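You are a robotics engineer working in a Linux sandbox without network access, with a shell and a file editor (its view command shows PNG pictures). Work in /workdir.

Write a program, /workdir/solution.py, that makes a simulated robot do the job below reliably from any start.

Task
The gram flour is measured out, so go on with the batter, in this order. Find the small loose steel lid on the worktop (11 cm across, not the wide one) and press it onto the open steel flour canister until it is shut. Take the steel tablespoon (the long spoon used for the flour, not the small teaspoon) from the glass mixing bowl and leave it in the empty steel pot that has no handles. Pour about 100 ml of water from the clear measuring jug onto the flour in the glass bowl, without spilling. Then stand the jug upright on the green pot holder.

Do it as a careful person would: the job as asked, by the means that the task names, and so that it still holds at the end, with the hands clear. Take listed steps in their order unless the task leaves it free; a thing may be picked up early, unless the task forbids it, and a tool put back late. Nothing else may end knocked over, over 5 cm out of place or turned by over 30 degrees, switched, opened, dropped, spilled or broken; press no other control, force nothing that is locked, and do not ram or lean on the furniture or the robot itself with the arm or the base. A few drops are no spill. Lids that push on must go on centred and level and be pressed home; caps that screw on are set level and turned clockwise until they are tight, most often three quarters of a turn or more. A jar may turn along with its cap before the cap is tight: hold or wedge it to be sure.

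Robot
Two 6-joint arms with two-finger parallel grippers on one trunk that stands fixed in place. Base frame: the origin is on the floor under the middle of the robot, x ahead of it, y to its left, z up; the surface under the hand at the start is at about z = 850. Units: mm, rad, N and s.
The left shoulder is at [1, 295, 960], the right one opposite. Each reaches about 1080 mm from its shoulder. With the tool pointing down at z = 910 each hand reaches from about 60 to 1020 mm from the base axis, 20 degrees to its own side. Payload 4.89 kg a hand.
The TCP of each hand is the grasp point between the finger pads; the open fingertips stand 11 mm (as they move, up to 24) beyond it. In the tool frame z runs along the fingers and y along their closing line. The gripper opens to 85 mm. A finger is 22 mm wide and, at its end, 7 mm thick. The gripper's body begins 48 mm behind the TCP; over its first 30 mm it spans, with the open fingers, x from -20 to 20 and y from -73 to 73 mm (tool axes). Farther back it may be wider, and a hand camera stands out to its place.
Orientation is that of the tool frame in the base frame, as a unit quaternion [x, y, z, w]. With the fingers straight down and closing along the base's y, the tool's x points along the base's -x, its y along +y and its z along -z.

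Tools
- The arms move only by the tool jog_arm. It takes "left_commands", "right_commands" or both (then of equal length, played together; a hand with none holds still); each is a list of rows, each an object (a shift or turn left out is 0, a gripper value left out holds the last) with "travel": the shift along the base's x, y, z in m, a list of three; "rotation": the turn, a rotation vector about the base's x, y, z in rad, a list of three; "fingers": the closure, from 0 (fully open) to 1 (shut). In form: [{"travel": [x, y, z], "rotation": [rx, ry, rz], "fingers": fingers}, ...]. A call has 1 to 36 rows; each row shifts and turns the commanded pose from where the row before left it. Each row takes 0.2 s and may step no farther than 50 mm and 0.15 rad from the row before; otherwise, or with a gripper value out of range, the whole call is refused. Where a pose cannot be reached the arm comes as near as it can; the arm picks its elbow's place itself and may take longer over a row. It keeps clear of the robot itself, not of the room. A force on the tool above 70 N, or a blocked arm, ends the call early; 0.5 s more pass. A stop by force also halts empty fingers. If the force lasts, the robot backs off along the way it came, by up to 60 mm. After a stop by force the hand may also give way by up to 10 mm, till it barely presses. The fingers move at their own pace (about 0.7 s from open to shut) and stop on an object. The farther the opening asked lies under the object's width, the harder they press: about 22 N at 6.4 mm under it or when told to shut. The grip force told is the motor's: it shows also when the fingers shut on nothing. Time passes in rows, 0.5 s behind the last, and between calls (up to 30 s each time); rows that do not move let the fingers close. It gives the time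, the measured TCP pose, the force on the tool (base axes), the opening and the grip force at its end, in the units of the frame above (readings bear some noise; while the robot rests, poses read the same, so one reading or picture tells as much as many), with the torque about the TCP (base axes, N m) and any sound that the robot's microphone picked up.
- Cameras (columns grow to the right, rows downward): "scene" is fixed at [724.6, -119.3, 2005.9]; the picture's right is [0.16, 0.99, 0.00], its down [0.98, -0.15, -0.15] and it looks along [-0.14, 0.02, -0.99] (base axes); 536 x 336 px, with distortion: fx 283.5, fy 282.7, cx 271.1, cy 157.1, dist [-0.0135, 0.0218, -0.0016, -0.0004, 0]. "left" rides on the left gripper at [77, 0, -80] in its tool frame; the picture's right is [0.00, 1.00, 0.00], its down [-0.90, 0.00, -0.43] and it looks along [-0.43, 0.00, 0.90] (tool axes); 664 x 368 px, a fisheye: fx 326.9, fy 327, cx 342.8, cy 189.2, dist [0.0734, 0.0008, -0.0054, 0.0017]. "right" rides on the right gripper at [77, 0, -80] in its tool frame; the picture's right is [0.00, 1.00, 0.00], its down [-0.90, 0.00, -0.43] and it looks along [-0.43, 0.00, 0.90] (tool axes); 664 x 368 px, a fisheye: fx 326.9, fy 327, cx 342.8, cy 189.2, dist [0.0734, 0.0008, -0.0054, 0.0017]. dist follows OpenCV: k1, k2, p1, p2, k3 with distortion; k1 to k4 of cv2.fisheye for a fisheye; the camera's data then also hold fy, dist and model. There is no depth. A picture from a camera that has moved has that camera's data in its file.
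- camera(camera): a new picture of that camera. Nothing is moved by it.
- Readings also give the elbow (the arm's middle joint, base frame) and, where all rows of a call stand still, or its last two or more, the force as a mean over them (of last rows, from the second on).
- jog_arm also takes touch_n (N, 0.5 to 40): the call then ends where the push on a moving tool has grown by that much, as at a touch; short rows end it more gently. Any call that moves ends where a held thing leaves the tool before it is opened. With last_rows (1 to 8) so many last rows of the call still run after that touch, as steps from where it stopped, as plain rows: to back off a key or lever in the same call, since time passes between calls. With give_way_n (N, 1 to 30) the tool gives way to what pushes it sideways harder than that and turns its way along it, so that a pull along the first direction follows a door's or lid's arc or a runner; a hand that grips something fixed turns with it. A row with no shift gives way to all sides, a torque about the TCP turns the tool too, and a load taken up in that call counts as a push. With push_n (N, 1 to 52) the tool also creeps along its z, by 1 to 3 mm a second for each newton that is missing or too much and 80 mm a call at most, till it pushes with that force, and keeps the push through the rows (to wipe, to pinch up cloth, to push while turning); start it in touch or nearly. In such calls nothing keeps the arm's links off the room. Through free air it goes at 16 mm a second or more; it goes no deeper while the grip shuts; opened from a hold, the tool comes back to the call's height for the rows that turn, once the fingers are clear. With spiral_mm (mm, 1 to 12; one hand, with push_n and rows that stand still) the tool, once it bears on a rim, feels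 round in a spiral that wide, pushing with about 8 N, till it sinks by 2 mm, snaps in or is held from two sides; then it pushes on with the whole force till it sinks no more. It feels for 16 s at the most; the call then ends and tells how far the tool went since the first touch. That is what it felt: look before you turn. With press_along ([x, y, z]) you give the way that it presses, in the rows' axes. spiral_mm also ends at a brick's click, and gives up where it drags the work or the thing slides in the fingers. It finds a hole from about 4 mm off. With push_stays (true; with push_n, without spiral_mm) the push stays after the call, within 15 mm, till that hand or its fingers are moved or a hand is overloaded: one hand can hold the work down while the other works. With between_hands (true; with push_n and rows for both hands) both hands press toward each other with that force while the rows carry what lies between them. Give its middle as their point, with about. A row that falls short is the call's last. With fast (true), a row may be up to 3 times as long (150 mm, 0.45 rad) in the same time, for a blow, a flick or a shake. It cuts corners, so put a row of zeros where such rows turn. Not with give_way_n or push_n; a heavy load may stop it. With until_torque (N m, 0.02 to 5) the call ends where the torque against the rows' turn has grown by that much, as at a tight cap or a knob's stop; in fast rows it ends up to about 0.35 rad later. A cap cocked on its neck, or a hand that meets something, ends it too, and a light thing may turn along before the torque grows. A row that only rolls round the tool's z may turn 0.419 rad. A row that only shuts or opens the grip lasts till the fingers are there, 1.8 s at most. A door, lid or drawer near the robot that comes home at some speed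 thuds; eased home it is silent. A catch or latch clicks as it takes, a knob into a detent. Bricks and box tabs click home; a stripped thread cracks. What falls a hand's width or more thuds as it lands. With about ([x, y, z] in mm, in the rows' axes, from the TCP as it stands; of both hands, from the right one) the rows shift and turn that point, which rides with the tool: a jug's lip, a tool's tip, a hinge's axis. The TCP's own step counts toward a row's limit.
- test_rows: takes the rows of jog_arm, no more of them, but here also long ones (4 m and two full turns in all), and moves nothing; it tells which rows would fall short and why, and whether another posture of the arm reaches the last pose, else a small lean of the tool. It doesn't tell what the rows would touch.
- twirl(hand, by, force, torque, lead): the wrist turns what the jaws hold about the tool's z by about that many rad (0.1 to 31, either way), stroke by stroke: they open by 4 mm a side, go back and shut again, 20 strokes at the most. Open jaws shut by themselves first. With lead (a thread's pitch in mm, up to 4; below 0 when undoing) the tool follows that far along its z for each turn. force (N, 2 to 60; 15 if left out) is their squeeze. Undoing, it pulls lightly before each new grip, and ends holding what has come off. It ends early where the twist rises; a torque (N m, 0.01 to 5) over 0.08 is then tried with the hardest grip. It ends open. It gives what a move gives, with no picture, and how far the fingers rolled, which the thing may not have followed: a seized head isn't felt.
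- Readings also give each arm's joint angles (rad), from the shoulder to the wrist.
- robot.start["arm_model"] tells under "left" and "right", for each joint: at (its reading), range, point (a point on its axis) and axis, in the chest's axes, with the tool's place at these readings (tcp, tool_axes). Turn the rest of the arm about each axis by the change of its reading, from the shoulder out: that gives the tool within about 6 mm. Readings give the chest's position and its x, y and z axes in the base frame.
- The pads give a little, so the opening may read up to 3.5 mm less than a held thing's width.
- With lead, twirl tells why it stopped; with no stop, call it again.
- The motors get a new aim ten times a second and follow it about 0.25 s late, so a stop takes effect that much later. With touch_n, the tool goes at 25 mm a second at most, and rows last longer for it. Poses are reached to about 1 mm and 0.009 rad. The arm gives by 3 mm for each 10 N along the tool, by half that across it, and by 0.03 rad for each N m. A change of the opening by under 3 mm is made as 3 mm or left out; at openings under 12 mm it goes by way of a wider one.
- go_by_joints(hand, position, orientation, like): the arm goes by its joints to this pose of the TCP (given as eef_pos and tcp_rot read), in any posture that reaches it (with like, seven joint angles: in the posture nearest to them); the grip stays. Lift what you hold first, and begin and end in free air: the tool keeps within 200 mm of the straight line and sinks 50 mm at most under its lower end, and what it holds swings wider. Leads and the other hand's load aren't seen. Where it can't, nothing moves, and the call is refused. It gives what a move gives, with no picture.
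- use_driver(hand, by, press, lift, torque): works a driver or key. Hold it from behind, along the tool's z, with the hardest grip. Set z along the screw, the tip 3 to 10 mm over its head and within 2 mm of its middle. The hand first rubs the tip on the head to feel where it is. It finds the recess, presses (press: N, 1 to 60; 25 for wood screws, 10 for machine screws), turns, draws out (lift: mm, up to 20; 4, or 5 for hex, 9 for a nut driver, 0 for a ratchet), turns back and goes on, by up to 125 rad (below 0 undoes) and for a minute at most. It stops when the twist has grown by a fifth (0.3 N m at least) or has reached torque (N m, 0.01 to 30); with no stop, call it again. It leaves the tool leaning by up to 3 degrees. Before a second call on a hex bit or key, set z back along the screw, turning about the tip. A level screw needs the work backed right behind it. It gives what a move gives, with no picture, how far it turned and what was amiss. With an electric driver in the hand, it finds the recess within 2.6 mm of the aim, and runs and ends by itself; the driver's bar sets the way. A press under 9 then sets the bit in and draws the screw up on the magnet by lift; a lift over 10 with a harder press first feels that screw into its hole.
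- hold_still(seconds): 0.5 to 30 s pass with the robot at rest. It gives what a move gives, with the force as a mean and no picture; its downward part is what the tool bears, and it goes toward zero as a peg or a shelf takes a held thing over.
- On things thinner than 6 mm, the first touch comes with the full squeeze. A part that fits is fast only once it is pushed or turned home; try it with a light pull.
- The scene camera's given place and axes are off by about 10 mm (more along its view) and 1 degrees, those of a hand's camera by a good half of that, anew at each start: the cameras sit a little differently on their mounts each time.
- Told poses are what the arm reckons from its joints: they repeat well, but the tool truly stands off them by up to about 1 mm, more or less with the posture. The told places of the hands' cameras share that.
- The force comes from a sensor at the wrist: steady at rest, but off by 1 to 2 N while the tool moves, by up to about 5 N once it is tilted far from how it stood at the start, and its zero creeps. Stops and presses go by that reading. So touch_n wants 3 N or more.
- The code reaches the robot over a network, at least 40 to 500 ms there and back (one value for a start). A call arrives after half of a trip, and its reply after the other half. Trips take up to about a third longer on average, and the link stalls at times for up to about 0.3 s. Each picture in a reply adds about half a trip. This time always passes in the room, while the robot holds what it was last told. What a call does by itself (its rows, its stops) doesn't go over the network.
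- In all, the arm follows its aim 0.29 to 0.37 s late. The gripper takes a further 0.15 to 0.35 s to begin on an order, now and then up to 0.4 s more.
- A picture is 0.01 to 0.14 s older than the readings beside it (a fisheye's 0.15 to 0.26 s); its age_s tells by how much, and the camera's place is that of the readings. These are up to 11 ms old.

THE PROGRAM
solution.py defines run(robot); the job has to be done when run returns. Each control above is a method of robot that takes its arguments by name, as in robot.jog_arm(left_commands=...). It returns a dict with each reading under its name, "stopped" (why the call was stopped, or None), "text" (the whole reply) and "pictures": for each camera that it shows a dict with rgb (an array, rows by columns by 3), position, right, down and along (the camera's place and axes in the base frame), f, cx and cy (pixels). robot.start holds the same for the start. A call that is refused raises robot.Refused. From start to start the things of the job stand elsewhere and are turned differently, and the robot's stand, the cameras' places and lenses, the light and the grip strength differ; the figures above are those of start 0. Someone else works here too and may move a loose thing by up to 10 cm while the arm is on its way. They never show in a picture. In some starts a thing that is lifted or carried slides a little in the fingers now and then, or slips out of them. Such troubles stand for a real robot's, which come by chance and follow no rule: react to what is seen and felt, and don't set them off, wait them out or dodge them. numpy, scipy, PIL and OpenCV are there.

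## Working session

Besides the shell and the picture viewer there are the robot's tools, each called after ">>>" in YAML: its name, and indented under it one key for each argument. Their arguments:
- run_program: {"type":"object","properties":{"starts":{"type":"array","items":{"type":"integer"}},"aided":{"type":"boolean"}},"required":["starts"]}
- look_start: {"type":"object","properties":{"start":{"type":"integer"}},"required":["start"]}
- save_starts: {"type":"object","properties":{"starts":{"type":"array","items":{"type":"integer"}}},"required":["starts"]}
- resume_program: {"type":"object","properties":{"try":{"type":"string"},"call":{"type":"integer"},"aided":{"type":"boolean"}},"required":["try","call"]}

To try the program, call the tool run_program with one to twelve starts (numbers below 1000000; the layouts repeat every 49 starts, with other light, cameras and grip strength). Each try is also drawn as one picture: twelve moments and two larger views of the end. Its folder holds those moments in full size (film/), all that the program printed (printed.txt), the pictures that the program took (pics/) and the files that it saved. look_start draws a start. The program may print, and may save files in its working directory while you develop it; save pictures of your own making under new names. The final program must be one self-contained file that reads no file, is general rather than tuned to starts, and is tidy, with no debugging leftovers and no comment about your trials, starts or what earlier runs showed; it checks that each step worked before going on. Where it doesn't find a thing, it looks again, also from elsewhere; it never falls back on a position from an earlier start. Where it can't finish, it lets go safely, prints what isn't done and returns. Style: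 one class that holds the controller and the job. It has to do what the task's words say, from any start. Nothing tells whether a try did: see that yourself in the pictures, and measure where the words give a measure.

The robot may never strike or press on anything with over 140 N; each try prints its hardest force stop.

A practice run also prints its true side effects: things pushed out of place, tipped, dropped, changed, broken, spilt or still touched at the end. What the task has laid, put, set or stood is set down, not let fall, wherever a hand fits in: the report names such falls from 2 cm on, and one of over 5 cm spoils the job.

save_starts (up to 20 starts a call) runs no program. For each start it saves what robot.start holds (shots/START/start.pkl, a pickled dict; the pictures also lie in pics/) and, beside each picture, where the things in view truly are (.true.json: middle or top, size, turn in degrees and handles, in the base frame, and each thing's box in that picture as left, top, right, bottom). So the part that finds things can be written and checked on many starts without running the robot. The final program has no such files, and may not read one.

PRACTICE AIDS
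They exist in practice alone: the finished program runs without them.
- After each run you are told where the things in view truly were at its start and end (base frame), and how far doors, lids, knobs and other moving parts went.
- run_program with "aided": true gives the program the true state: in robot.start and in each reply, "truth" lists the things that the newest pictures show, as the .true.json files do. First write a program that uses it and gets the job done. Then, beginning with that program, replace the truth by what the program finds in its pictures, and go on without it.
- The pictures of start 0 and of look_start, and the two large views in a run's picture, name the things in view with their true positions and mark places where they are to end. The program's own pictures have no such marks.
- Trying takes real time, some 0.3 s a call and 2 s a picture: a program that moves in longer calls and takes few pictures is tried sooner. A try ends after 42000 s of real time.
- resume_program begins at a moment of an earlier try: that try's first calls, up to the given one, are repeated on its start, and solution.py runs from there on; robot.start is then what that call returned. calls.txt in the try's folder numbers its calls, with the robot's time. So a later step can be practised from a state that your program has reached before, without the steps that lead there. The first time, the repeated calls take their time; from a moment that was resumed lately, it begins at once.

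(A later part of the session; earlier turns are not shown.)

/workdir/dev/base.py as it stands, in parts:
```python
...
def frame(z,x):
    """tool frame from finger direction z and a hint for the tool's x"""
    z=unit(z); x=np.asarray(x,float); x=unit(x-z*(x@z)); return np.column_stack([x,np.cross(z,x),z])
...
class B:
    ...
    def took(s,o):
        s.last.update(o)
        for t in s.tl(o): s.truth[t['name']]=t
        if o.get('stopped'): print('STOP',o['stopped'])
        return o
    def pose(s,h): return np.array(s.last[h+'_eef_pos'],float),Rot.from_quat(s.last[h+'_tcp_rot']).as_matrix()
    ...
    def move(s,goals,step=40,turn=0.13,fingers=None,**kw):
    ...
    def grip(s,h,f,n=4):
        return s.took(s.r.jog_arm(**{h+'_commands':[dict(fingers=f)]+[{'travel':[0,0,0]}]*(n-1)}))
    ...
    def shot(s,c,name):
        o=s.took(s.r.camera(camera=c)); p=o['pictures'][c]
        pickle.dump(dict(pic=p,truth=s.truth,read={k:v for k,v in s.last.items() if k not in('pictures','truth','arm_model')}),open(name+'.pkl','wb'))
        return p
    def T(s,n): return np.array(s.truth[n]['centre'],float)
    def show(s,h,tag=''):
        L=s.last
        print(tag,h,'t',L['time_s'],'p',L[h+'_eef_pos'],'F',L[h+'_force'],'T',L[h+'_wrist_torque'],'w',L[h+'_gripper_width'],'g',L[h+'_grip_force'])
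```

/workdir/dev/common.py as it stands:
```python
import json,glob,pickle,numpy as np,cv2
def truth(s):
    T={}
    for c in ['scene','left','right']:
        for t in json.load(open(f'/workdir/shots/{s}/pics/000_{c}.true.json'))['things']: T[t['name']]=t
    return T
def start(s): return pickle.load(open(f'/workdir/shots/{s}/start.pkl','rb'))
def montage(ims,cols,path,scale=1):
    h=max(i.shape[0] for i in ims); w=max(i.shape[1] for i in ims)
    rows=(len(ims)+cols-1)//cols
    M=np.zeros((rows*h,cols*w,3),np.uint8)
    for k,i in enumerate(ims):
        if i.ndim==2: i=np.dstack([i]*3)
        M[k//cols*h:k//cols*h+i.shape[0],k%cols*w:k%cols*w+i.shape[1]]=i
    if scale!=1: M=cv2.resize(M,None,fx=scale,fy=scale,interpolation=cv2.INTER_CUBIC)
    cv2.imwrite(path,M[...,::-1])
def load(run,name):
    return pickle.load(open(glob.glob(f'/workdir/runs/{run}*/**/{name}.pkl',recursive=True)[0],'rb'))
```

View /workdir/viz/a.png

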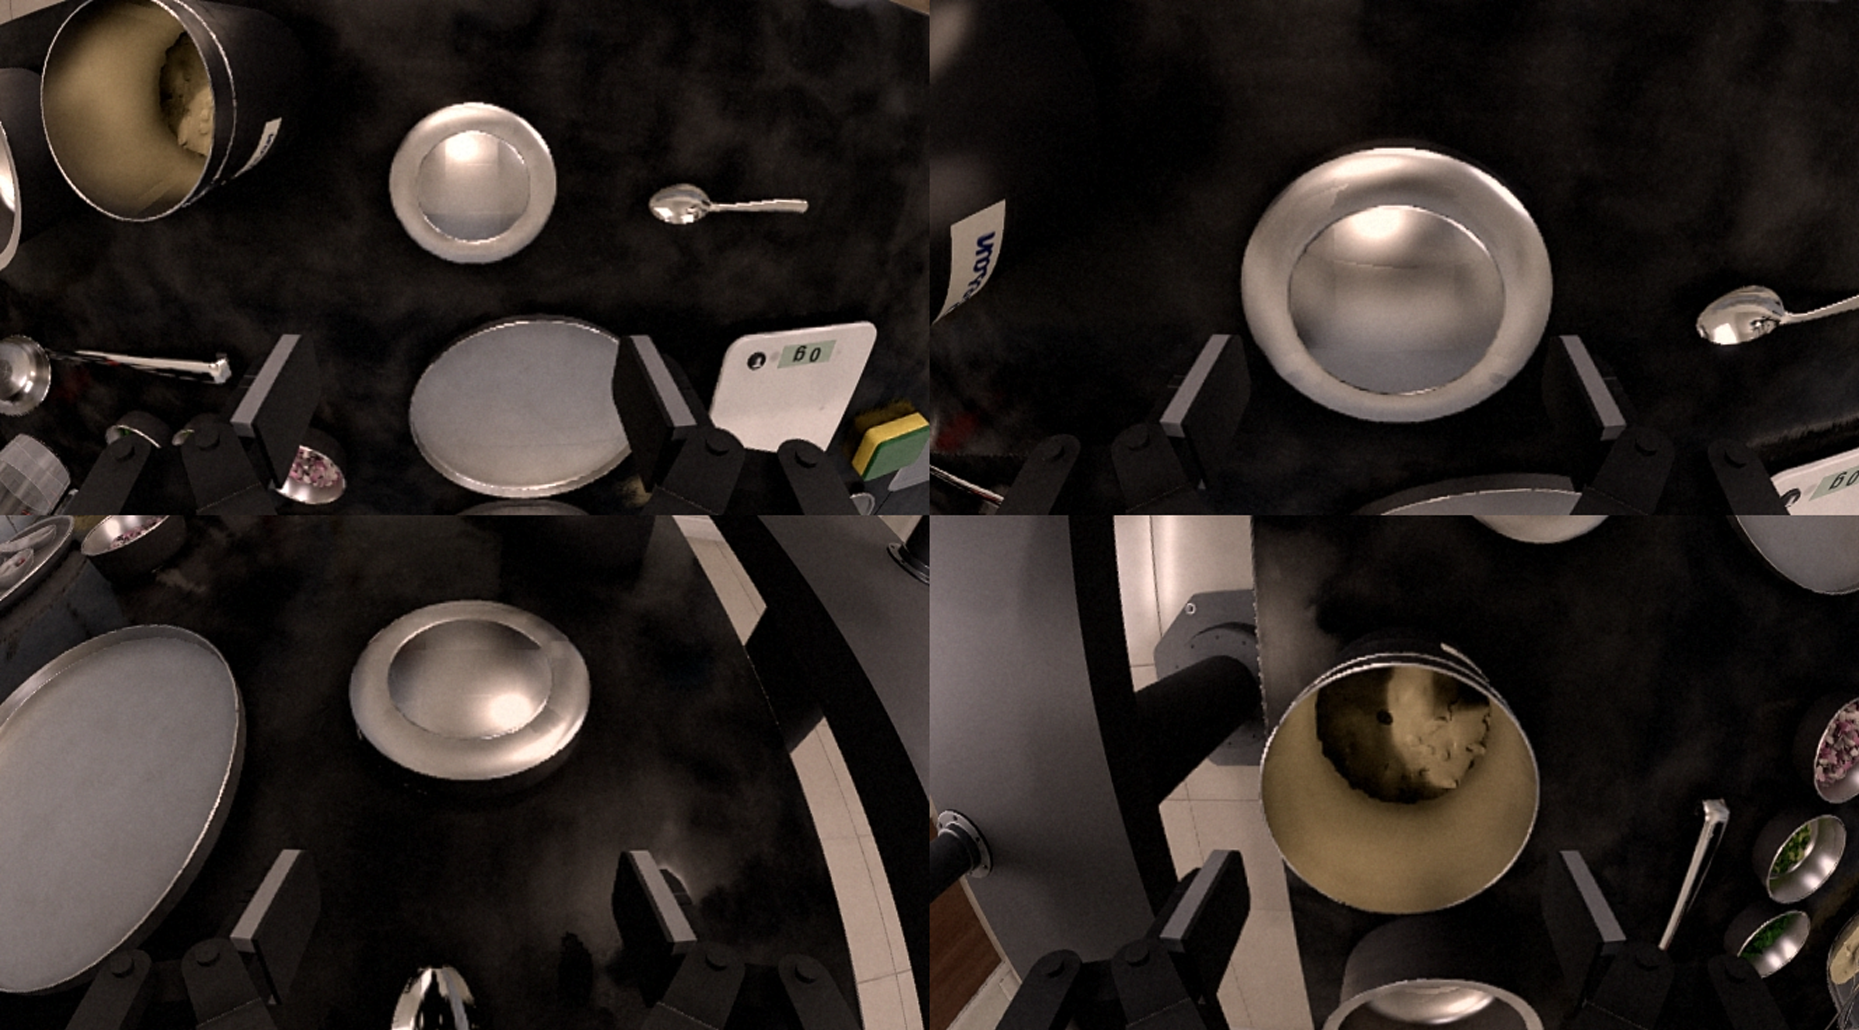

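View /workdir/viz/b.png

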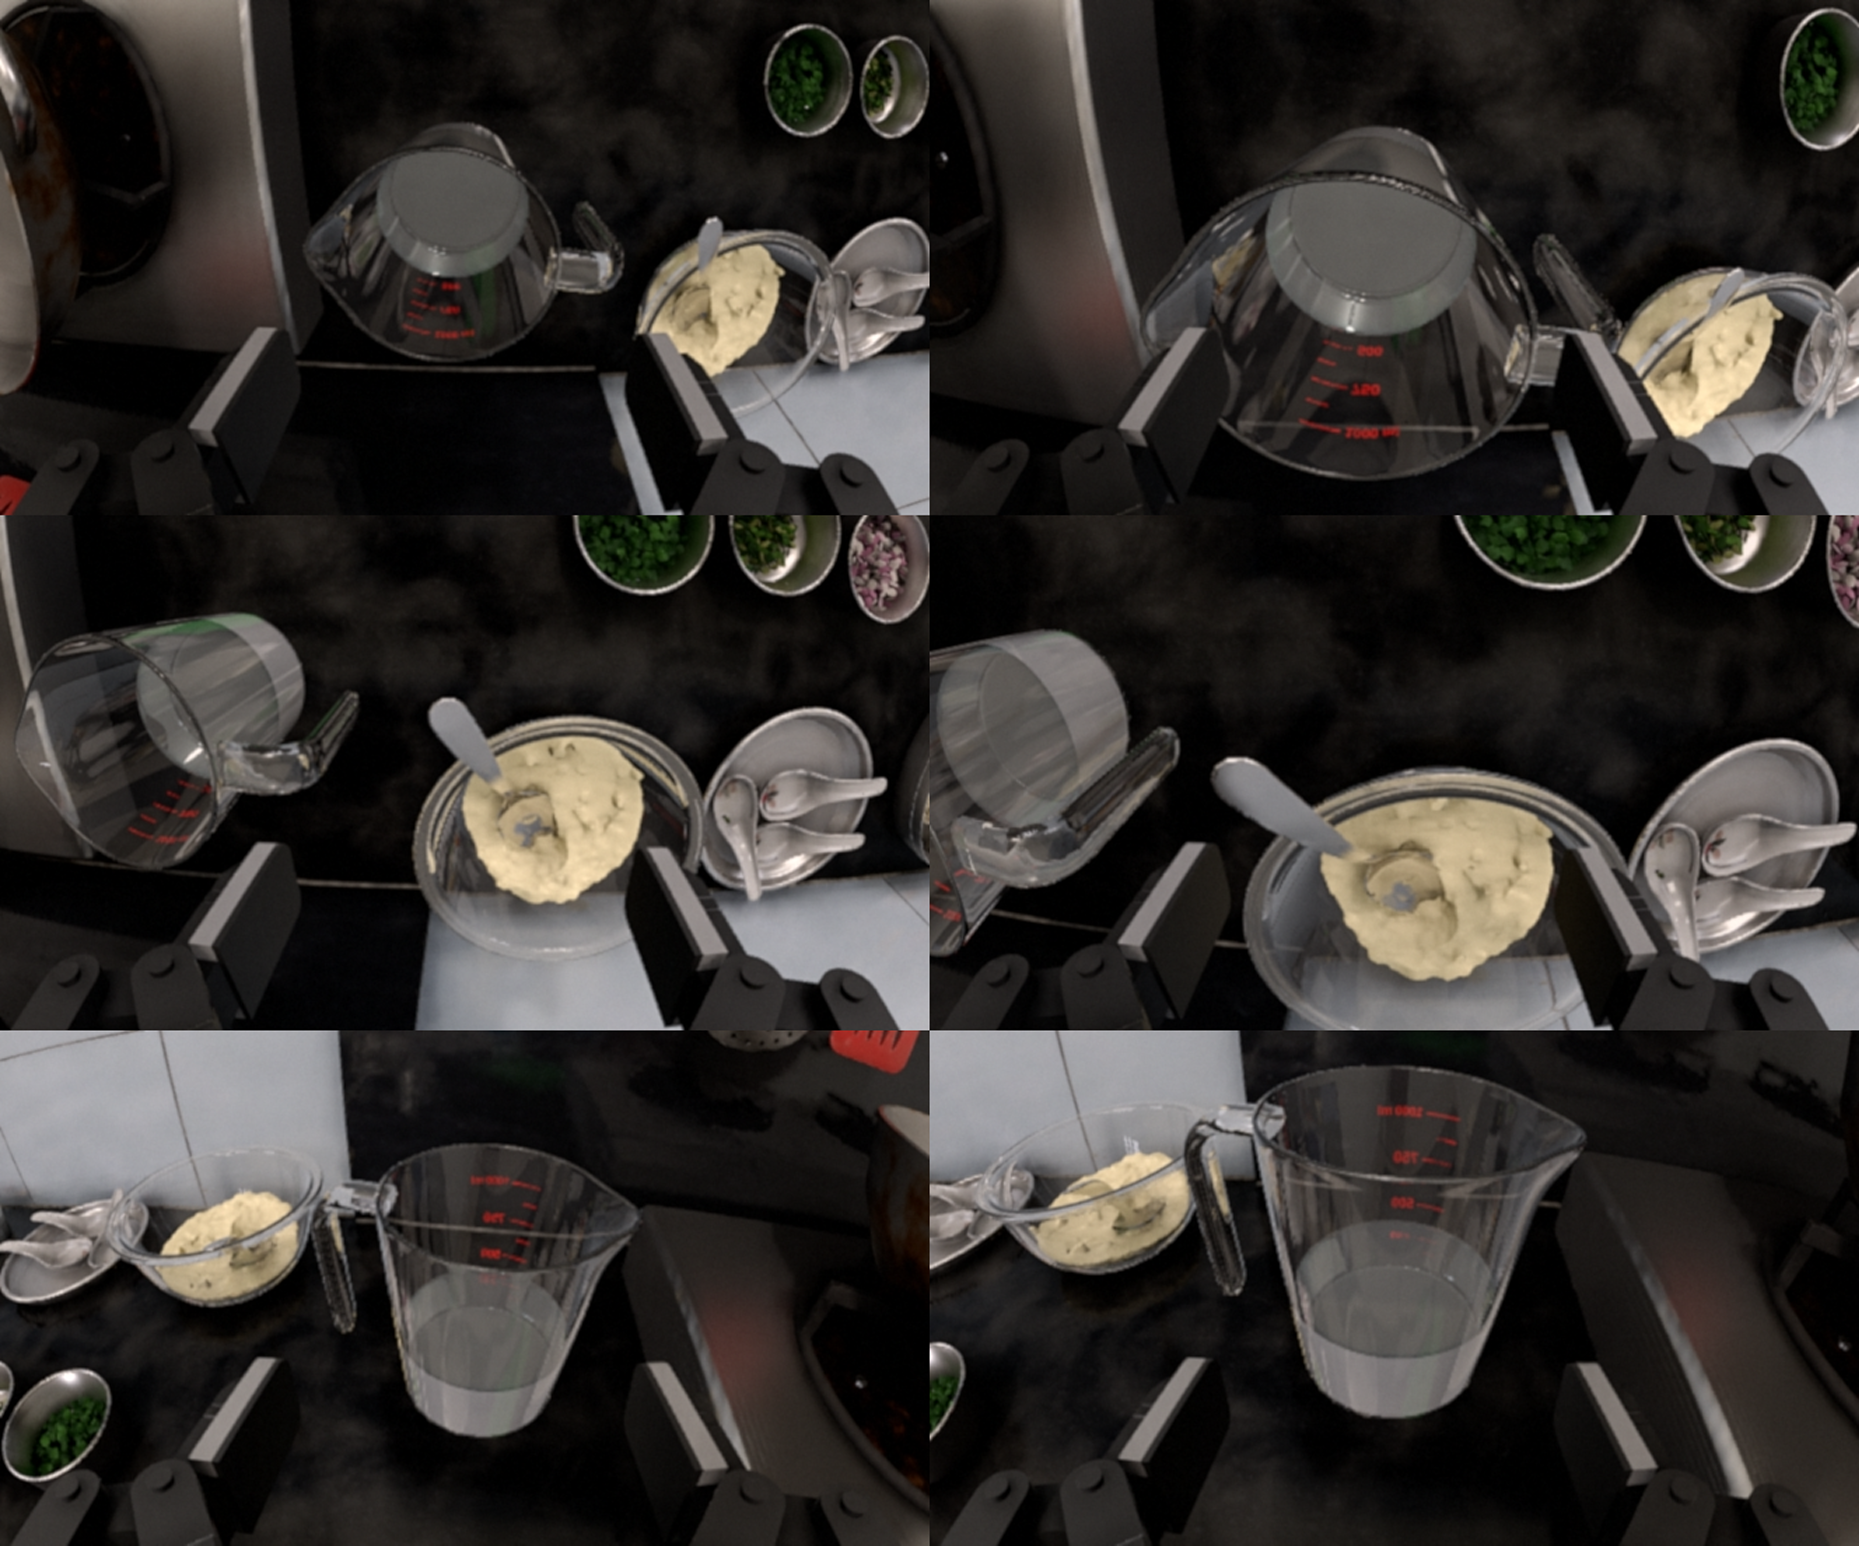

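```bash
cd /workdir; cat >> dev/common.py <<'E'
from scipy.spatial.transform import Rotation as Rot
np.set_printoptions(precision=2, suppress=True, linewidth=160)
def project(p,P):
    P=np.asarray(P,float); d=P-p['position']
    x,y,z=d@p['right'],d@p['down'],d@p['along']; k=p['dist']
    if p['model']=='fisheye':
        r=np.hypot(x,y)+1e-9; t=np.arctan2(r,z); t2=t*t
        s=t*(1+t2*(k[0]+t2*(k[1]+t2*(k[2]+t2*k[3]))))/r
        u,v=x*s,y*s
    else:
        x,y=x/z,y/z; r2=x*x+y*y; s=1+r2*(k[0]+r2*(k[1]+r2*k[4]))
        u=x*s+2*k[2]*x*y+k[3]*(r2+2*x*x); v=y*s+k[2]*(r2+2*y*y)+2*k[3]*x*y
    return np.stack([p['f']*u+p['cx'],p['fy']*v+p['cy']],-1)
def ray(p,uv):
    uv=np.asarray(uv,float).reshape(-1,1,2); K=np.array([[p['f'],0,p['cx']],[0,p['fy'],p['cy']],[0,0,1]])
    if p['model']=='fisheye': n=cv2.fisheye.undistortPoints(uv,K,np.array(p['dist'],float))
    else: n=cv2.undistortPoints(uv,K,np.array(p['dist'],float))
    n=n.reshape(-1,2); d=n[:,:1]*p['right']+n[:,1:]*p['down']+p['along']
    return d/np.linalg.norm(d,axis=1,keepdims=True)
def onplane(p,uv,z):
    d=ray(p,uv); return p['position']+d*((z-p['position'][2])/d[:,2:])
def tri(obs):
    A=np.zeros((3,3)); b=np.zeros(3)
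    for p,uv in obs:
        d=ray(p,uv)[0]; M=np.eye(3)-np.outer(d,d); A+=M; b+=M@p['position']
    return np.linalg.solve(A,b)
def ortho(p,c,half,z,res=0.5):
    g=np.arange(-half,half,res)+res/2
    X,Y=np.meshgrid(c[0]+g,c[1]+g,indexing='ij')
    uv=project(p,np.stack([X,Y,np.full_like(X,z)],-1)).astype(np.float32)
    return cv2.remap(p['rgb'],uv[...,0],uv[...,1],cv2.INTER_CUBIC)
def circle(c,r,z,n=72):
    a=np.linspace(0,2*np.pi,n); return np.stack([c[0]+r*np.cos(a),c[1]+r*np.sin(a),np.full(n,z)],-1)
def big(p,k=2,gamma=1):
    im=cv2.resize(p['rgb'],None,fx=k,fy=k,interpolation=cv2.INTER_CUBIC)
    return np.ascontiguousarray((255*(im/255.)**gamma).astype(np.uint8))
def dots(im,p,P,k=2,col=(0,255,0)):
    for u,v in project(p,np.reshape(P,(-1,3))): cv2.circle(im,(int(((u+.5)*k-.5)*16),int(((v+.5)*k-.5)*16)),14,col,-1,cv2.LINE_AA,4)
E
cd dev; python3 -c "
from common import *
p=load('004','r6')['pic']; a=big(p,3,.6)[:900,500:1500]
p=load('004','l2')['pic']; b=big(p,4,.4)[100:1000,900:1800]
montage([a,b],2,'../viz/a.png')
"
```

```text
(no output)
```

View /workdir/viz/a.png

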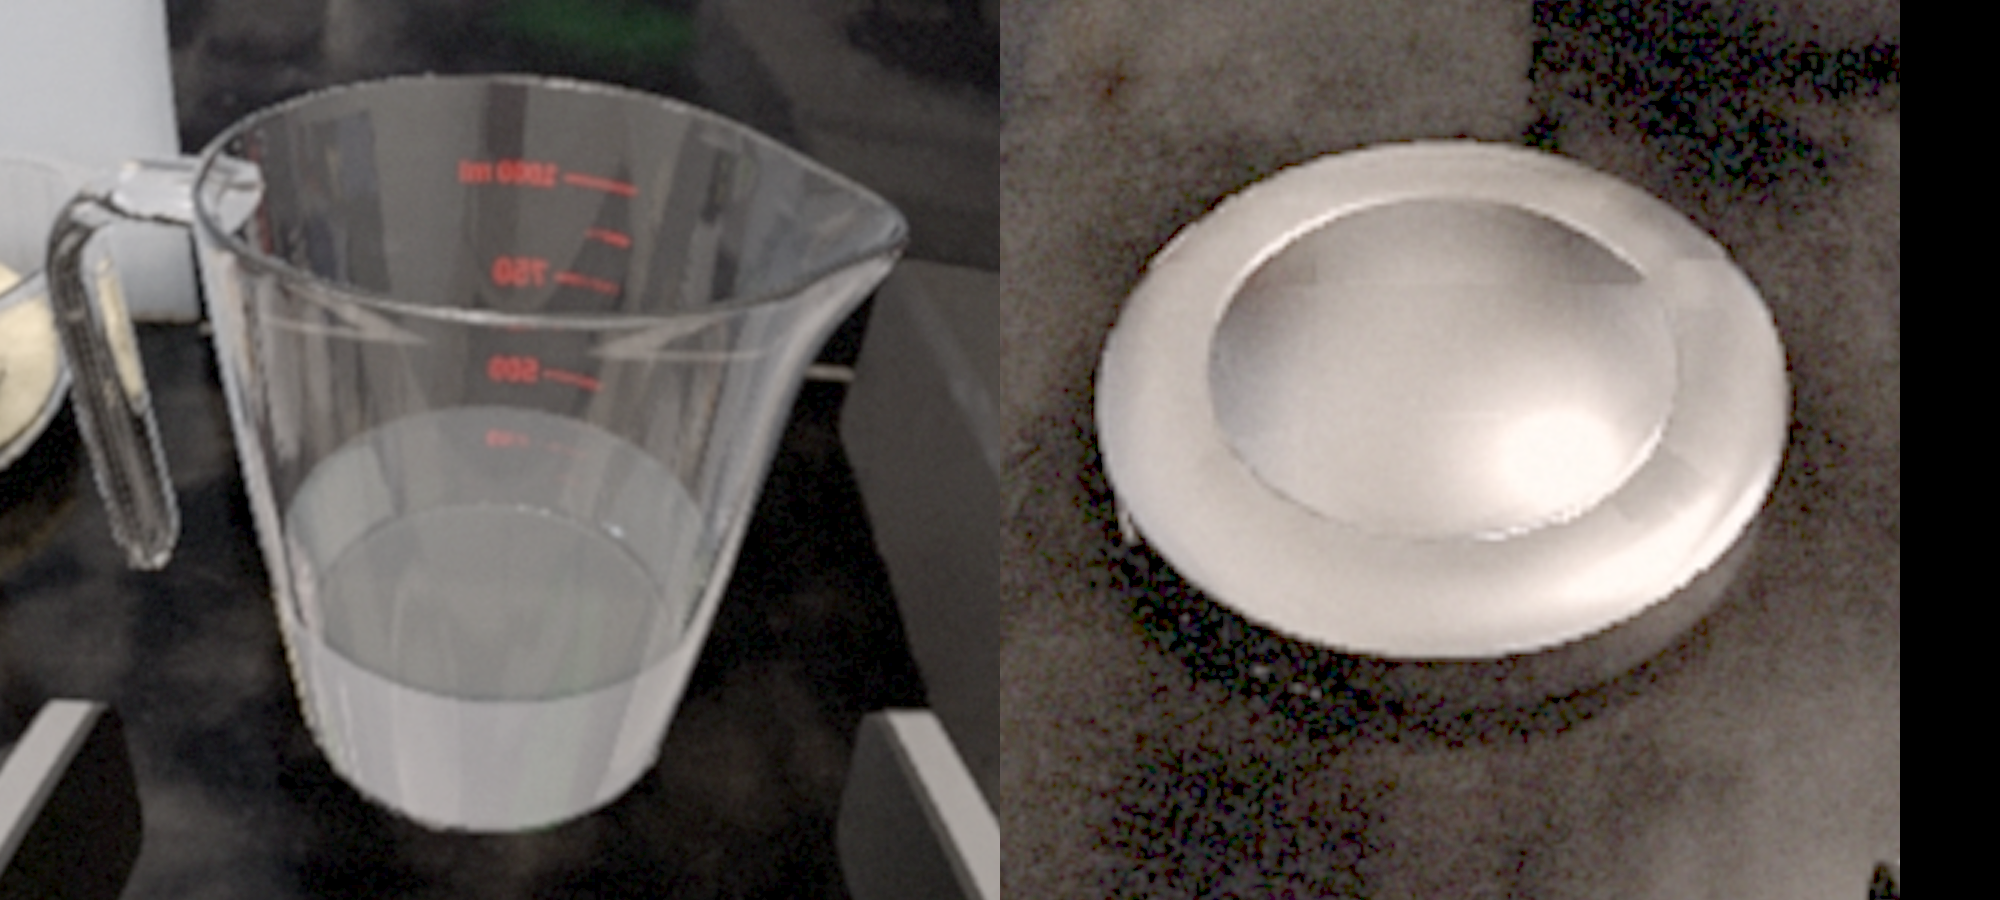

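```bash
cd /workdir/dev; cat > o1.py <<'E'
from common import *
p=load('004','r6')['pic']
c=np.array([860,-293,0.]); a=np.radians(84); h=np.array([np.cos(a),np.sin(a),0]); w=np.array([-h[1],h[0],0])
def uv(x,y): return ((x+500+.5)/3-.5,(y+.5)/3-.5)
for n,q in dict(spout=(908,230),hbot=(152,568),hbotin=(178,520),hcorner=(50,235),htop=(130,165),hin=(95,225),hroot=(200,190),hin2=(145,410),hout2=(85,410)).items():
    d=ray(p,uv(*q))[0]; t=((c-p['position'])@w)/(d@w); P=p['position']+t*d
    print(n,round((P-c)@h,1),round(P[2]-850,1))
ims=[]
for n in ('r6','r1','r2','r0'):
    p=load('004',n)['pic']; im=big(p,2,.6); ax=c-h*11.5
    dots(im,p,circle(ax,59,994)); dots(im,p,circle(ax,45,850),col=(255,255,0)); dots(im,p,circle(ax,48,850+46),col=(0,255,255))
    dots(im,p,[ax-h*75+[0,0,994]],col=(255,0,255))
    for s in (-1,1):
        dots(im,p,[ax+h*r+w*9*s+[0,0,850+z] for r,z in ((60,135),(70,135),(80,135),(90,132),(97,120),(97,100),(97,80),(95,60),(94,40))],col=(255,0,0))
    ims.append(im[50:700,100:1050])
montage(ims,2,'../viz/a.png')
E
python3 o1.py
```

```text
spout -82.8 151.3
hbot 84.6 36.0
hbotin 73.1 54.9
hcorner 90.7 132.6
htop 68.2 148.9
hin 78.8 135.3
hroot 53.3 144.0
hin2 75.5 88.5
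hout2 92.3 86.7
```

View /workdir/viz/a.png

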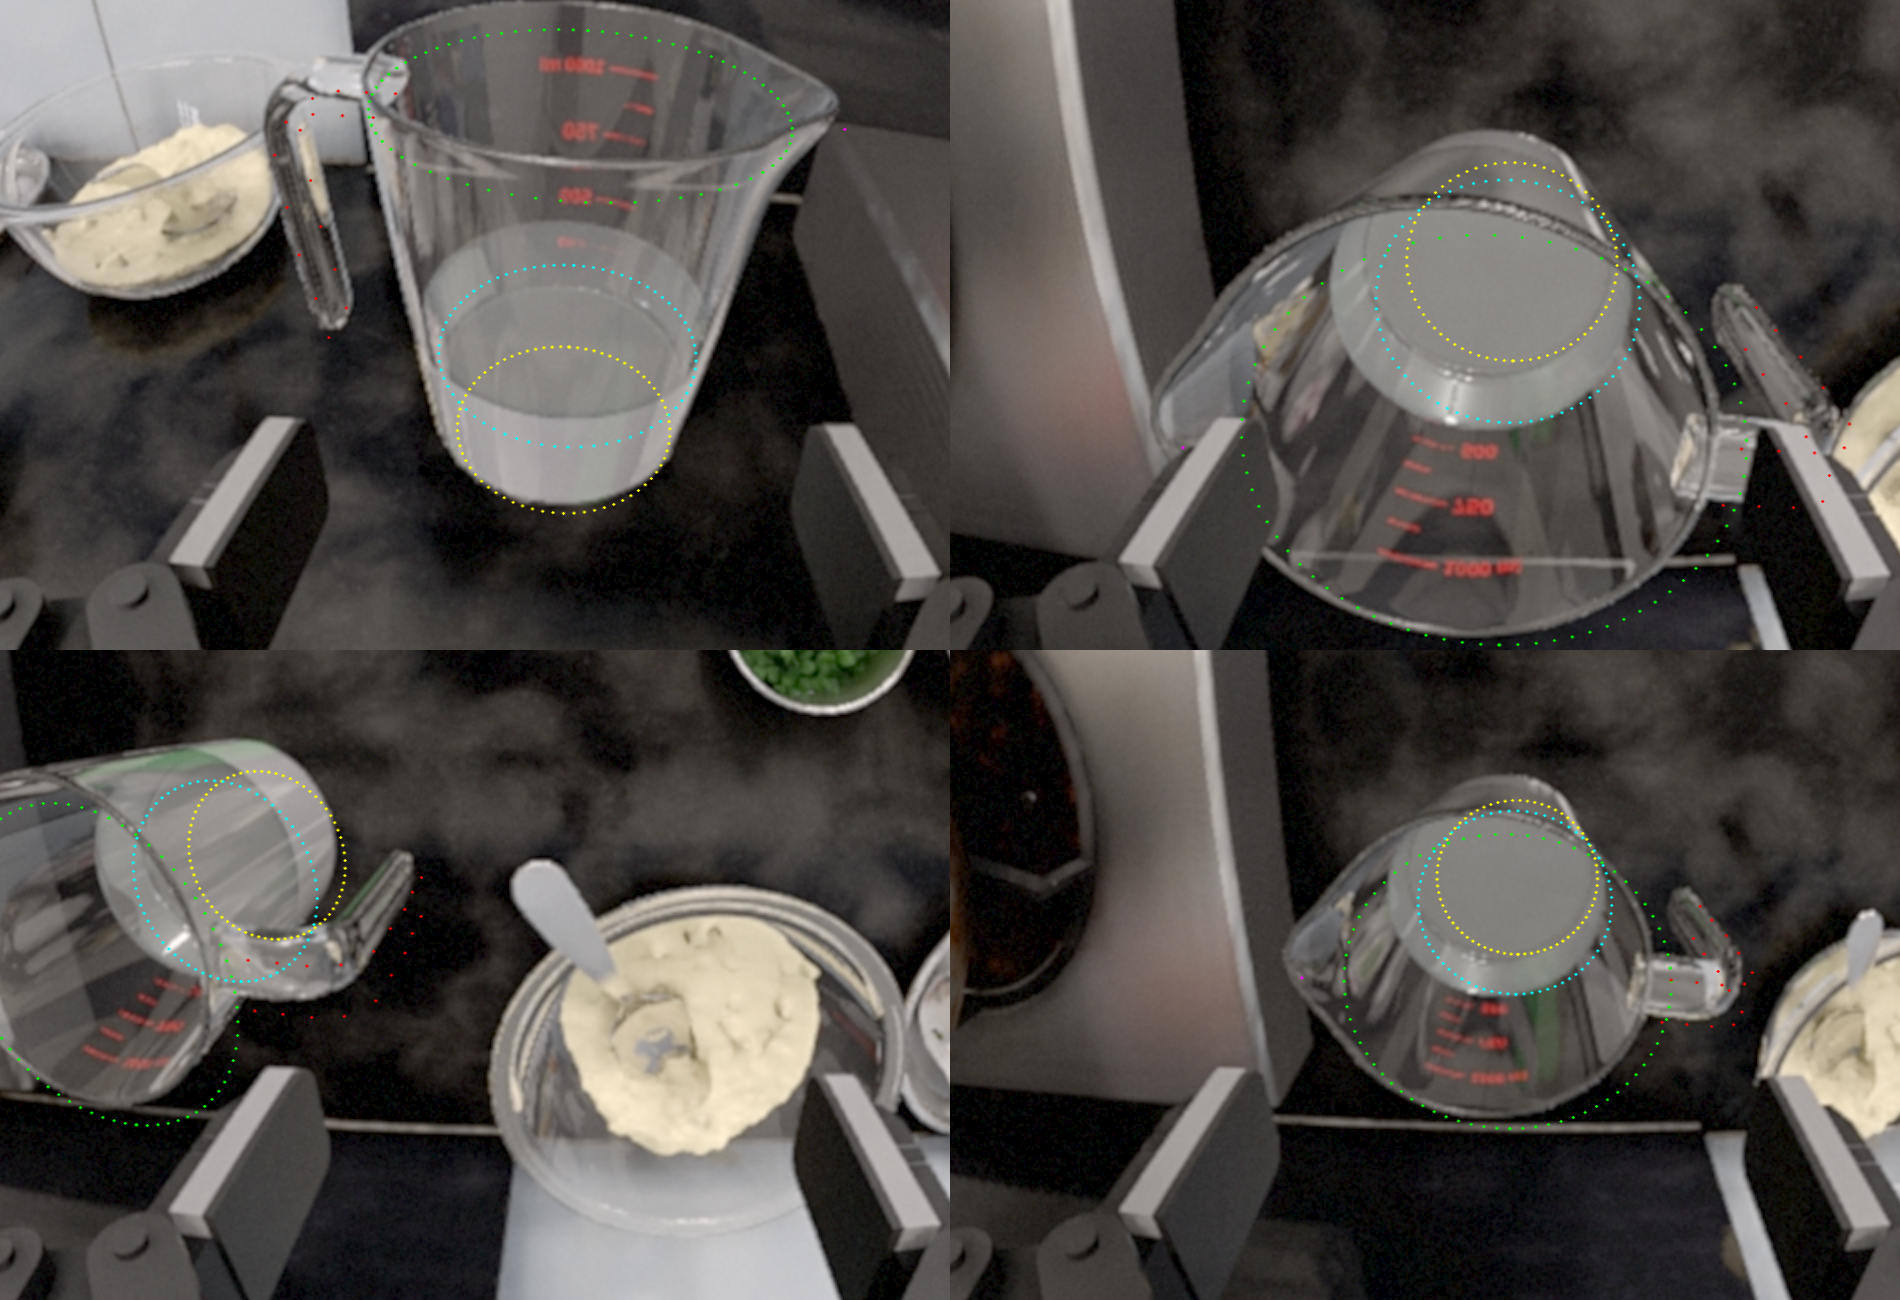

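```bash
cd /workdir; cat > dev/e2.py <<'E'
def hd(a): return np.array([np.cos(np.radians(a)),np.sin(np.radians(a)),0])
Z=np.array([0,0,1.])
def run(robot):
    b=B(robot)
    lid=b.T('gram flour canister lid'); can=b.T('gram flour canister')
    # fingertip reach against opening
    b.move({'left':(np.array([400,420,900.]),None)})
    for f in (0,0.3,0.45,0.7,1):
        b.grip('left',f); b.move({'left':(np.array([400,420,880.]),None)})
        b.move({'left':(np.array([400,420,855.]),None)},step=2,touch_n=4); b.show('left',f)
        b.move({'left':(np.array([400,420,885.]),None)})
    b.move({'left':(np.array([400,420,1100.]),None)},fingers=0.42); b.grip('right',0.42)
    psi=-50; be=np.radians(10); O={'right':hd(psi),'left':hd(psi+180)}
    R={h:frame(-Z*np.cos(be)-O[h]*np.sin(be),O[h]) for h in O}
    c=np.array([lid[0],lid[1],0])
    b.move({h:(c+O[h]*90+Z*1100,R[h]) for h in O})
    b.shot('left','l0'); b.shot('right','r0')
    b.move({h:(c+O[h]*73+Z*885,R[h]) for h in O})
    b.move({h:(c+O[h]*73+Z*874.5,R[h]) for h in O},step=3,touch_n=4)
    b.took(robot.hold_still(seconds=0.6)); b.show('left'); b.show('right')
    b.shot('left','l1'); b.shot('right','r1')
    for r in (68,66,65,64,63,62,61,60):
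        b.move({h:(c+O[h]*r+Z*874.5,R[h]) for h in O},step=2)
        b.took(robot.hold_still(seconds=0.5)); b.show('left',r); b.show('right',r)
        if np.array(b.last['left_force'])@O['left']>5: break
    b.shot('left','l2'); b.shot('right','r2')
    mid=lambda:(b.pose('left')[0]+b.pose('right')[0])/2
    def carry(d,n,**kw):
        rows=[dict(travel=(np.array(d)/n/1000).tolist())]*n
        o=b.took(robot.jog_arm(left_commands=rows,right_commands=rows,between_hands=True,push_n=8,about=(mid()-b.pose('right')[0]).tolist(),**kw))
        print(o['text'][-300:]); b.show('left'); b.show('right'); print('sep',np.linalg.norm(b.pose('left')[0]-b.pose('right')[0]),'mid',mid())
    carry([0,0,150],12)
    b.shot('left','l3'); print(b.truth['gram flour canister lid'])
    carry([can[0]-mid()[0],can[1]-mid()[1],0],12)
    b.shot('left','l4'); b.shot('right','r4'); print(b.truth['gram flour canister lid'])
    carry([0,0,-20],5)
    for i in range(6):
        carry([0,0,-3],2); b.shot('left','l5'); print(b.truth['gram flour canister lid'])
        if b.last['left_force'][2]+b.last['right_force'][2]>6: break
E
cat dev/base.py dev/e2.py > solution.py
```

```text
(no output)
```

>>> run_program:
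  starts: [3]
  aided: true

```text
start 3: the program ran to its end; ended at 69 s after 57 calls; force stops 0; side effects: besan tin/cap is still touched; picture: runs/005_start3/film.png
truly, at the start (base frame, mm): gram flour canister middle [419.0, 155.0, 912.0], turned 129.0 degrees; steel tablespoon middle [918.0, -117.0, 905.0], turned -152.0 degrees; small steel pot middle [441.0, -63.0, 894.0], turned -150.0 degrees; measuring jug middle [860.0, -293.0, 922.0], turned 84.0 degrees; glass mixing bowl middle [952.0, -81.0, 890.0], turned -90.0 degrees; pot holder middle [429.0, -364.0, 856.0], turned 48.0 degrees; gram flour canister lid middle [490.0, 310.0, 859.0], turned -90.0 degrees; ladle middle [650.0, -50.0, 894.0], turned -86.0 degrees; spice box lid middle [695.0, 360.0, 857.0], turned -90.0 degrees; teaspoon middle [500.0, 500.0, 857.0], turned -90.0 degrees; chopped onion bowl middle [750.0, 150.0, 868.0], turned -90.0 degrees
truly, at the end (base frame, mm): gram flour canister middle [419.0, 155.0, 912.0], turned 129.0 degrees; steel tablespoon middle [918.0, -117.0, 905.0], turned -152.0 degrees; small steel pot middle [441.0, -63.0, 894.0], turned -150.0 degrees; measuring jug middle [860.0, -293.0, 922.0], turned 84.0 degrees; glass mixing bowl middle [952.0, -81.0, 890.0], turned -90.0 degrees; pot holder middle [429.0, -364.0, 856.0], turned 48.0 degrees; gram flour canister lid middle [418.0, 155.0, 983.0], turned -89.0 degrees; chopped green chilli bowl middle [745.0, 55.0, 868.0], turned -90.0 degrees; chopped onion bowl middle [750.0, 150.0, 868.0], turned -90.0 degrees; ladle middle [650.0, -50.0, 894.0], turned -86.0 degrees; teaspoon middle [500.0, 500.0, 857.0], turned -90.0 degrees; chopped coriander bowl middle [755.0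, -40.0, 868.0], turned -90.0 degrees; spice box lid middle [695.0, 360.0, 857.0], turned -90.0 degrees; top brown cabinet drawer middle [622.0, 450.0, 728.0], slid to 0.0 (shut 0.0, open 575.0); kitchen scale tare button middle [632.0, 550.0, 869.0], slid to -0.0 (shut 0.0, open 2.0)
truly, parts that move: kitchen scale tare button slides from 0 (shut) to 2 (open) mm: -0 at the start, -0 to -0 on the way, -0 at the end; top brown cabinet drawer slides from 0 (shut) to 575 (open) mm: 0 at the start, 0 to 0 on the way, 0 at the end
ool's z of: [2.269, -3.665]
right joints allow a turn about the tool's z of: [4.538, -1.396]
chest position: [-0.1, -0.0, 960.1]
chest axes: [[1.0, 0.0, 0.0], [0.0, 1.0, 0.0], [0.0, 0.0, 1.0]]
 left t 65.0 p [377.4, 203.2, 1005.1] F [-6.9, 4.7, 1.7] T [0.07, 0.24, -0.17] w 50.0 g 1.8
 right t 65.0 p [459.5, 106.6, 1005.2] F [8.1, -4.3, 0.1] T [-0.11, 0.0, -0.22] w 50.0 g 1.5
sep 126.77531305423783 mid [ 418.45  154.9  1005.15]
, 0.0, 1.457, 1.84, 1.398, -1.611]
right_elbow: [186.1, -313.9, 1352.0]
left joints allow a turn about the tool's z of: [2.269, -3.665]
right joints allow a turn about the tool's z of: [4.538, -1.396]
chest position: [-0.1, -0.0, 960.1]
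chest axes: [[1.0, 0.0, 0.0], [0.0, 1.0, 0.0], [0.0, 0.0, 1.0]]
 left t 66.0 p [377.3, 203.0, 1002.4] F [-6.8, 4.0, 1.1] T [0.18, 0.2, -0.15] w 50.0 g 2.3
 right t 66.0 p [459.7, 106.9, 1002.3] F [7.1, -4.8, 0.0] T [-0.08, -0.15, -0.21] w 50.0 g 1.9
sep 126.5898100164464 mid [ 418.5   154.95 1002.35]
{'name': 'gram flour canister lid', 'centre': [419.0, 155.0, 987.0], 'size': [112.0, 112.0, 18.0], 'yaw': -89.0, 'tilt': 0, 'foot_top_z': [977.0, 996.0]}
 0.0, 1.461, 1.845, 1.398, -1.611]
right_elbow: [187.0, -313.9, 1352.1]
left joints allow a turn about the tool's z of: [2.269, -3.665]
right joints allow a turn about the tool's z of: [4.538, -1.396]
chest position: [-0.1, -0.0, 960.1]
chest axes: [[1.0, 0.0, 0.0], [0.0, 1.0, 0.0], [0.0, 0.0, 1.0]]
 left t 67.2 p [377.2, 203.2, 999.5] F [-6.9, 4.3, 1.5] T [0.12, 0.2, -0.15] w 50.0 g 2.0
 right t 67.2 p [459.5, 106.8, 999.7] F [7.4, -4.9, 1.9] T [-0.05, -0.05, -0.22] w 50.0 g 1.4
sep 126.75286978999726 mid [418.35 155.   999.6 ]
{'name': 'gram flour canister lid', 'centre': [418.0, 155.0, 984.0], 'size': [112.0, 112.0, 18.0], 'yaw': -89.0, 'tilt': 0, 'foot_top_z': [975.0, 993.0]}
.468, 1.855, 1.396, -1.611]
right_elbow: [187.0, -313.9, 1352.1]
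left joints allow a turn about the tool's z of: [2.269, -3.665]
right joints allow a turn about the tool's z of: [4.538, -1.396]
chest position: [-0.2, -0.0, 960.1]
chest axes: [[1.0, 0.0, 0.0001], [0.0, 1.0, 0.0], [-0.0001, 0.0, 1.0]]
 left t 68.4 p [377.1, 203.3, 996.7] F [-7.0, 5.1, 3.4] T [0.05, 0.18, -0.18] w 50.0 g 2.7
 right t 68.4 p [459.4, 106.8, 998.2] F [7.4, -4.6, 5.0] T [0.0, -0.08, -0.2] w 50.0 g 2.0
sep 126.83765213847187 mid [418.25 155.05 997.45]
{'name': 'gram flour canister lid', 'centre': [418.0, 155.0, 983.0], 'size': [112.0, 112.0, 18.0], 'yaw': -89.0, 'tilt': 2, 'foot_top_z': [972.0, 995.0]}
```

```bash
cd /workdir; grep -v -e "^chest" -e "joints allow" -e elbow runs/005_start3/printed.txt | cut -c1-170 | head -48; cd dev; python3 -c "
from common import *
montage([big(load('005',n)['pic'],1.4,.7) for n in ('l1','r2','l4','l5')],2,'../viz/a.png')
"
```

```text
STOP stopped in row 12 (left hand): the force on the tool changed by as much as was asked; the commanded pose now lies on the row's line, as far along as the tool got
0 left t 8.0 p [399.9, 420.2, 860.9] F [0.8, -0.1, 2.1] T [0.0, 0.06, 0.0] w 85.2 g 0.4
STOP stopped in row 8 (left hand): the force on the tool changed by as much as was asked; the commanded pose now lies on the row's line, as far along as the tool got
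0.3 left t 13.7 p [400.3, 420.2, 869.1] F [0.0, 0.0, 1.0] T [-0.02, 0.0, 0.01] w 59.2 g 0.1
STOP stopped in row 7 (left hand): the force on the tool changed by as much as was asked; the commanded pose now lies on the row's line, as far along as the tool got
0.45 left t 19.2 p [400.4, 419.9, 871.6] F [0.2, -0.1, 1.2] T [-0.02, -0.01, 0.01] w 47.3 g 0.1
STOP stopped in row 5 (left hand): the force on the tool changed by as much as was asked; the commanded pose now lies on the row's line, as far along as the tool got
0.7 left t 24.5 p [400.0, 419.8, 873.9] F [0.9, 0.2, 0.7] T [-0.02, 0.1, 0.0] w 25.2 g 0.1
STOP stopped in row 5 (left hand): the force on the tool changed by as much as was asked; the commanded pose now lies on the row's line, as far along as the tool got
1 left t 29.9 p [400.3, 420.3, 874.2] F [0.6, -0.1, 1.1] T [-0.02, 0.04, 0.0] w 0.0 g 19.6
 left t 44.1 p [443.4, 365.9, 874.4] F [0.6, 0.1, 1.3] T [0.01, 0.09, -0.03] w 49.1 g 0.1
 right t 44.1 p [537.5, 253.9, 874.4] F [0.6, 0.1, 0.3] T [-0.03, 0.08, -0.06] w 49.1 g 0.0
68 left t 46.7 p [446.6, 361.8, 874.5] F [0.1, 0.4, 1.7] T [-0.03, 0.06, 0.0] w 49.1 g 0.0
68 right t 46.7 p [533.3, 257.7, 874.5] F [0.2, -0.2, 0.0] T [0.02, 0.01, -0.06] w 49.1 g 0.0
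66 left t 48.6 p [447.4, 360.9, 873.5] F [0.4, 0.1, 1.6] T [-0.01, 0.09, -0.02] w 49.1 g 0.0
66 right t 48.6 p [532.9, 259.4, 874.5] F [0.5, -0.2, 0.2] T [0.02, 0.07, -0.04] w 49.1 g 0.0
65 left t 50.6 p [447.6, 359.7, 874.7] F [0.5, 0.3, 1.3] T [-0.03, 0.1, -0.03] w 49.1 g 0.1
65 right t 50.6 p [531.1, 260.5, 874.4] F [0.4, 0.2, 0.0] T [-0.04, 0.07, -0.05] w 49.1 g 0.1
64 left t 52.5 p [449.2, 358.7, 874.3] F [-1.4, 1.0, 1.3] T [0.01, 0.09, -0.07] w 49.1 g 0.9
64 right t 52.5 p [531.3, 260.3, 874.4] F [2.1, -0.7, -0.1] T [-0.02, 0.04, -0.1] w 49.1 g 0.0
63 left t 54.5 p [448.7, 358.9, 874.2] F [-3.5, 1.8, 1.1] T [0.01, 0.07, -0.12] w 49.6 g 0.9
63 right t 54.5 p [531.1, 261.8, 874.7] F [3.9, -1.4, -0.2] T [-0.04, 0.02, -0.15] w 49.6 g 0.8
62 left t 56.6 p [449.3, 358.4, 874.6] F [-6.1, 3.8, 1.2] T [0.05, 0.15, -0.12] w 49.6 g 1.4
62 right t 56.6 p [531.5, 261.7, 874.9] F [6.6, -3.9, 0.1] T [-0.07, -0.06, -0.23] w 49.6 g 1.2
 0.0, 0.674, 1.522, 1.398, -1.508]
 left t 59.9 p [449.8, 358.2, 1025.3] F [-6.6, 3.9, 0.6] T [0.06, 0.22, -0.2] w 50.0 g 2.0
 right t 59.9 p [531.6, 261.8, 1024.3] F [7.3, -3.8, -0.3] T [-0.07, -0.12, -0.29] w 50.0 g 2.1
sep 126.43259073514233 mid [ 490.7  310.  1024.8]
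{'name': 'gram flour canister lid', 'centre': [491.0, 310.0, 1009.0], 'size': [112.0, 112.0, 18.0], 'yaw': -89.0, 'tilt': 1, 'foot_top_z': [999.0, 1019.0]}
.787, 1.395, -1.613]
 left t 63.1 p [377.3, 203.8, 1025.3] F [-4.3, 2.2, 1.1] T [0.02, 0.17, -0.15] w 49.6 g 1.2
 right t 63.1 p [459.5, 107.0, 1024.9] F [5.2, -2.0, -0.3] T [-0.05, -0.01, -0.19] w 49.6 g 1.3
sep 126.99307067710427 mid [ 418.4  155.4 1025.1]
{'name': 'gram flour canister lid', 'centre': [418.0, 156.0, 1010.0], 'size': [112.0, 112.0, 18.0], 'yaw': -89.0, 'tilt': 0, 'foot_top_z': [1000.0, 1019.0]}
 0.0, 1.452, 1.833, 1.398, -1.611]
 left t 65.0 p [377.4, 203.2, 1005.1] F [-6.9, 4.7, 1.7] T [0.07, 0.24, -0.17] w 50.0 g 1.8
 right t 65.0 p [459.5, 106.6, 1005.2] F [8.1, -4.3, 0.1] T [-0.11, 0.0, -0.22] w 50.0 g 1.5
sep 126.77531305423783 mid [ 418.45  154.9  1005.15]
, 0.0, 1.457, 1.84, 1.398, -1.611]
 left t 66.0 p [377.3, 203.0, 1002.4] F [-6.8, 4.0, 1.1] T [0.18, 0.2, -0.15] w 50.0 g 2.3
 right t 66.0 p [459.7, 106.9, 1002.3] F [7.1, -4.8, 0.0] T [-0.08, -0.15, -0.21] w 50.0 g 1.9
sep 126.5898100164464 mid [ 418.5   154.95 1002.35]
{'name': 'gram flour canister lid', 'centre': [419.0, 155.0, 987.0], 'size': [112.0, 112.0, 18.0], 'yaw': -89.0, 'tilt': 0, 'foot_top_z': [977.0, 996.0]}
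 0.0, 1.461, 1.845, 1.398, -1.611]
 left t 67.2 p [377.2, 203.2, 999.5] F [-6.9, 4.3, 1.5] T [0.12, 0.2, -0.15] w 50.0 g 2.0
 right t 67.2 p [459.5, 106.8, 999.7] F [7.4, -4.9, 1.9] T [-0.05, -0.05, -0.22] w 50.0 g 1.4
sep 126.75286978999726 mid [418.35 155.   999.6 ]
{'name': 'gram flour canister lid', 'centre': [418.0, 155.0, 984.0], 'size': [112.0, 112.0, 18.0], 'yaw': -89.0, 'tilt': 0, 'foot_top_z': [975.0, 993.0]}
```

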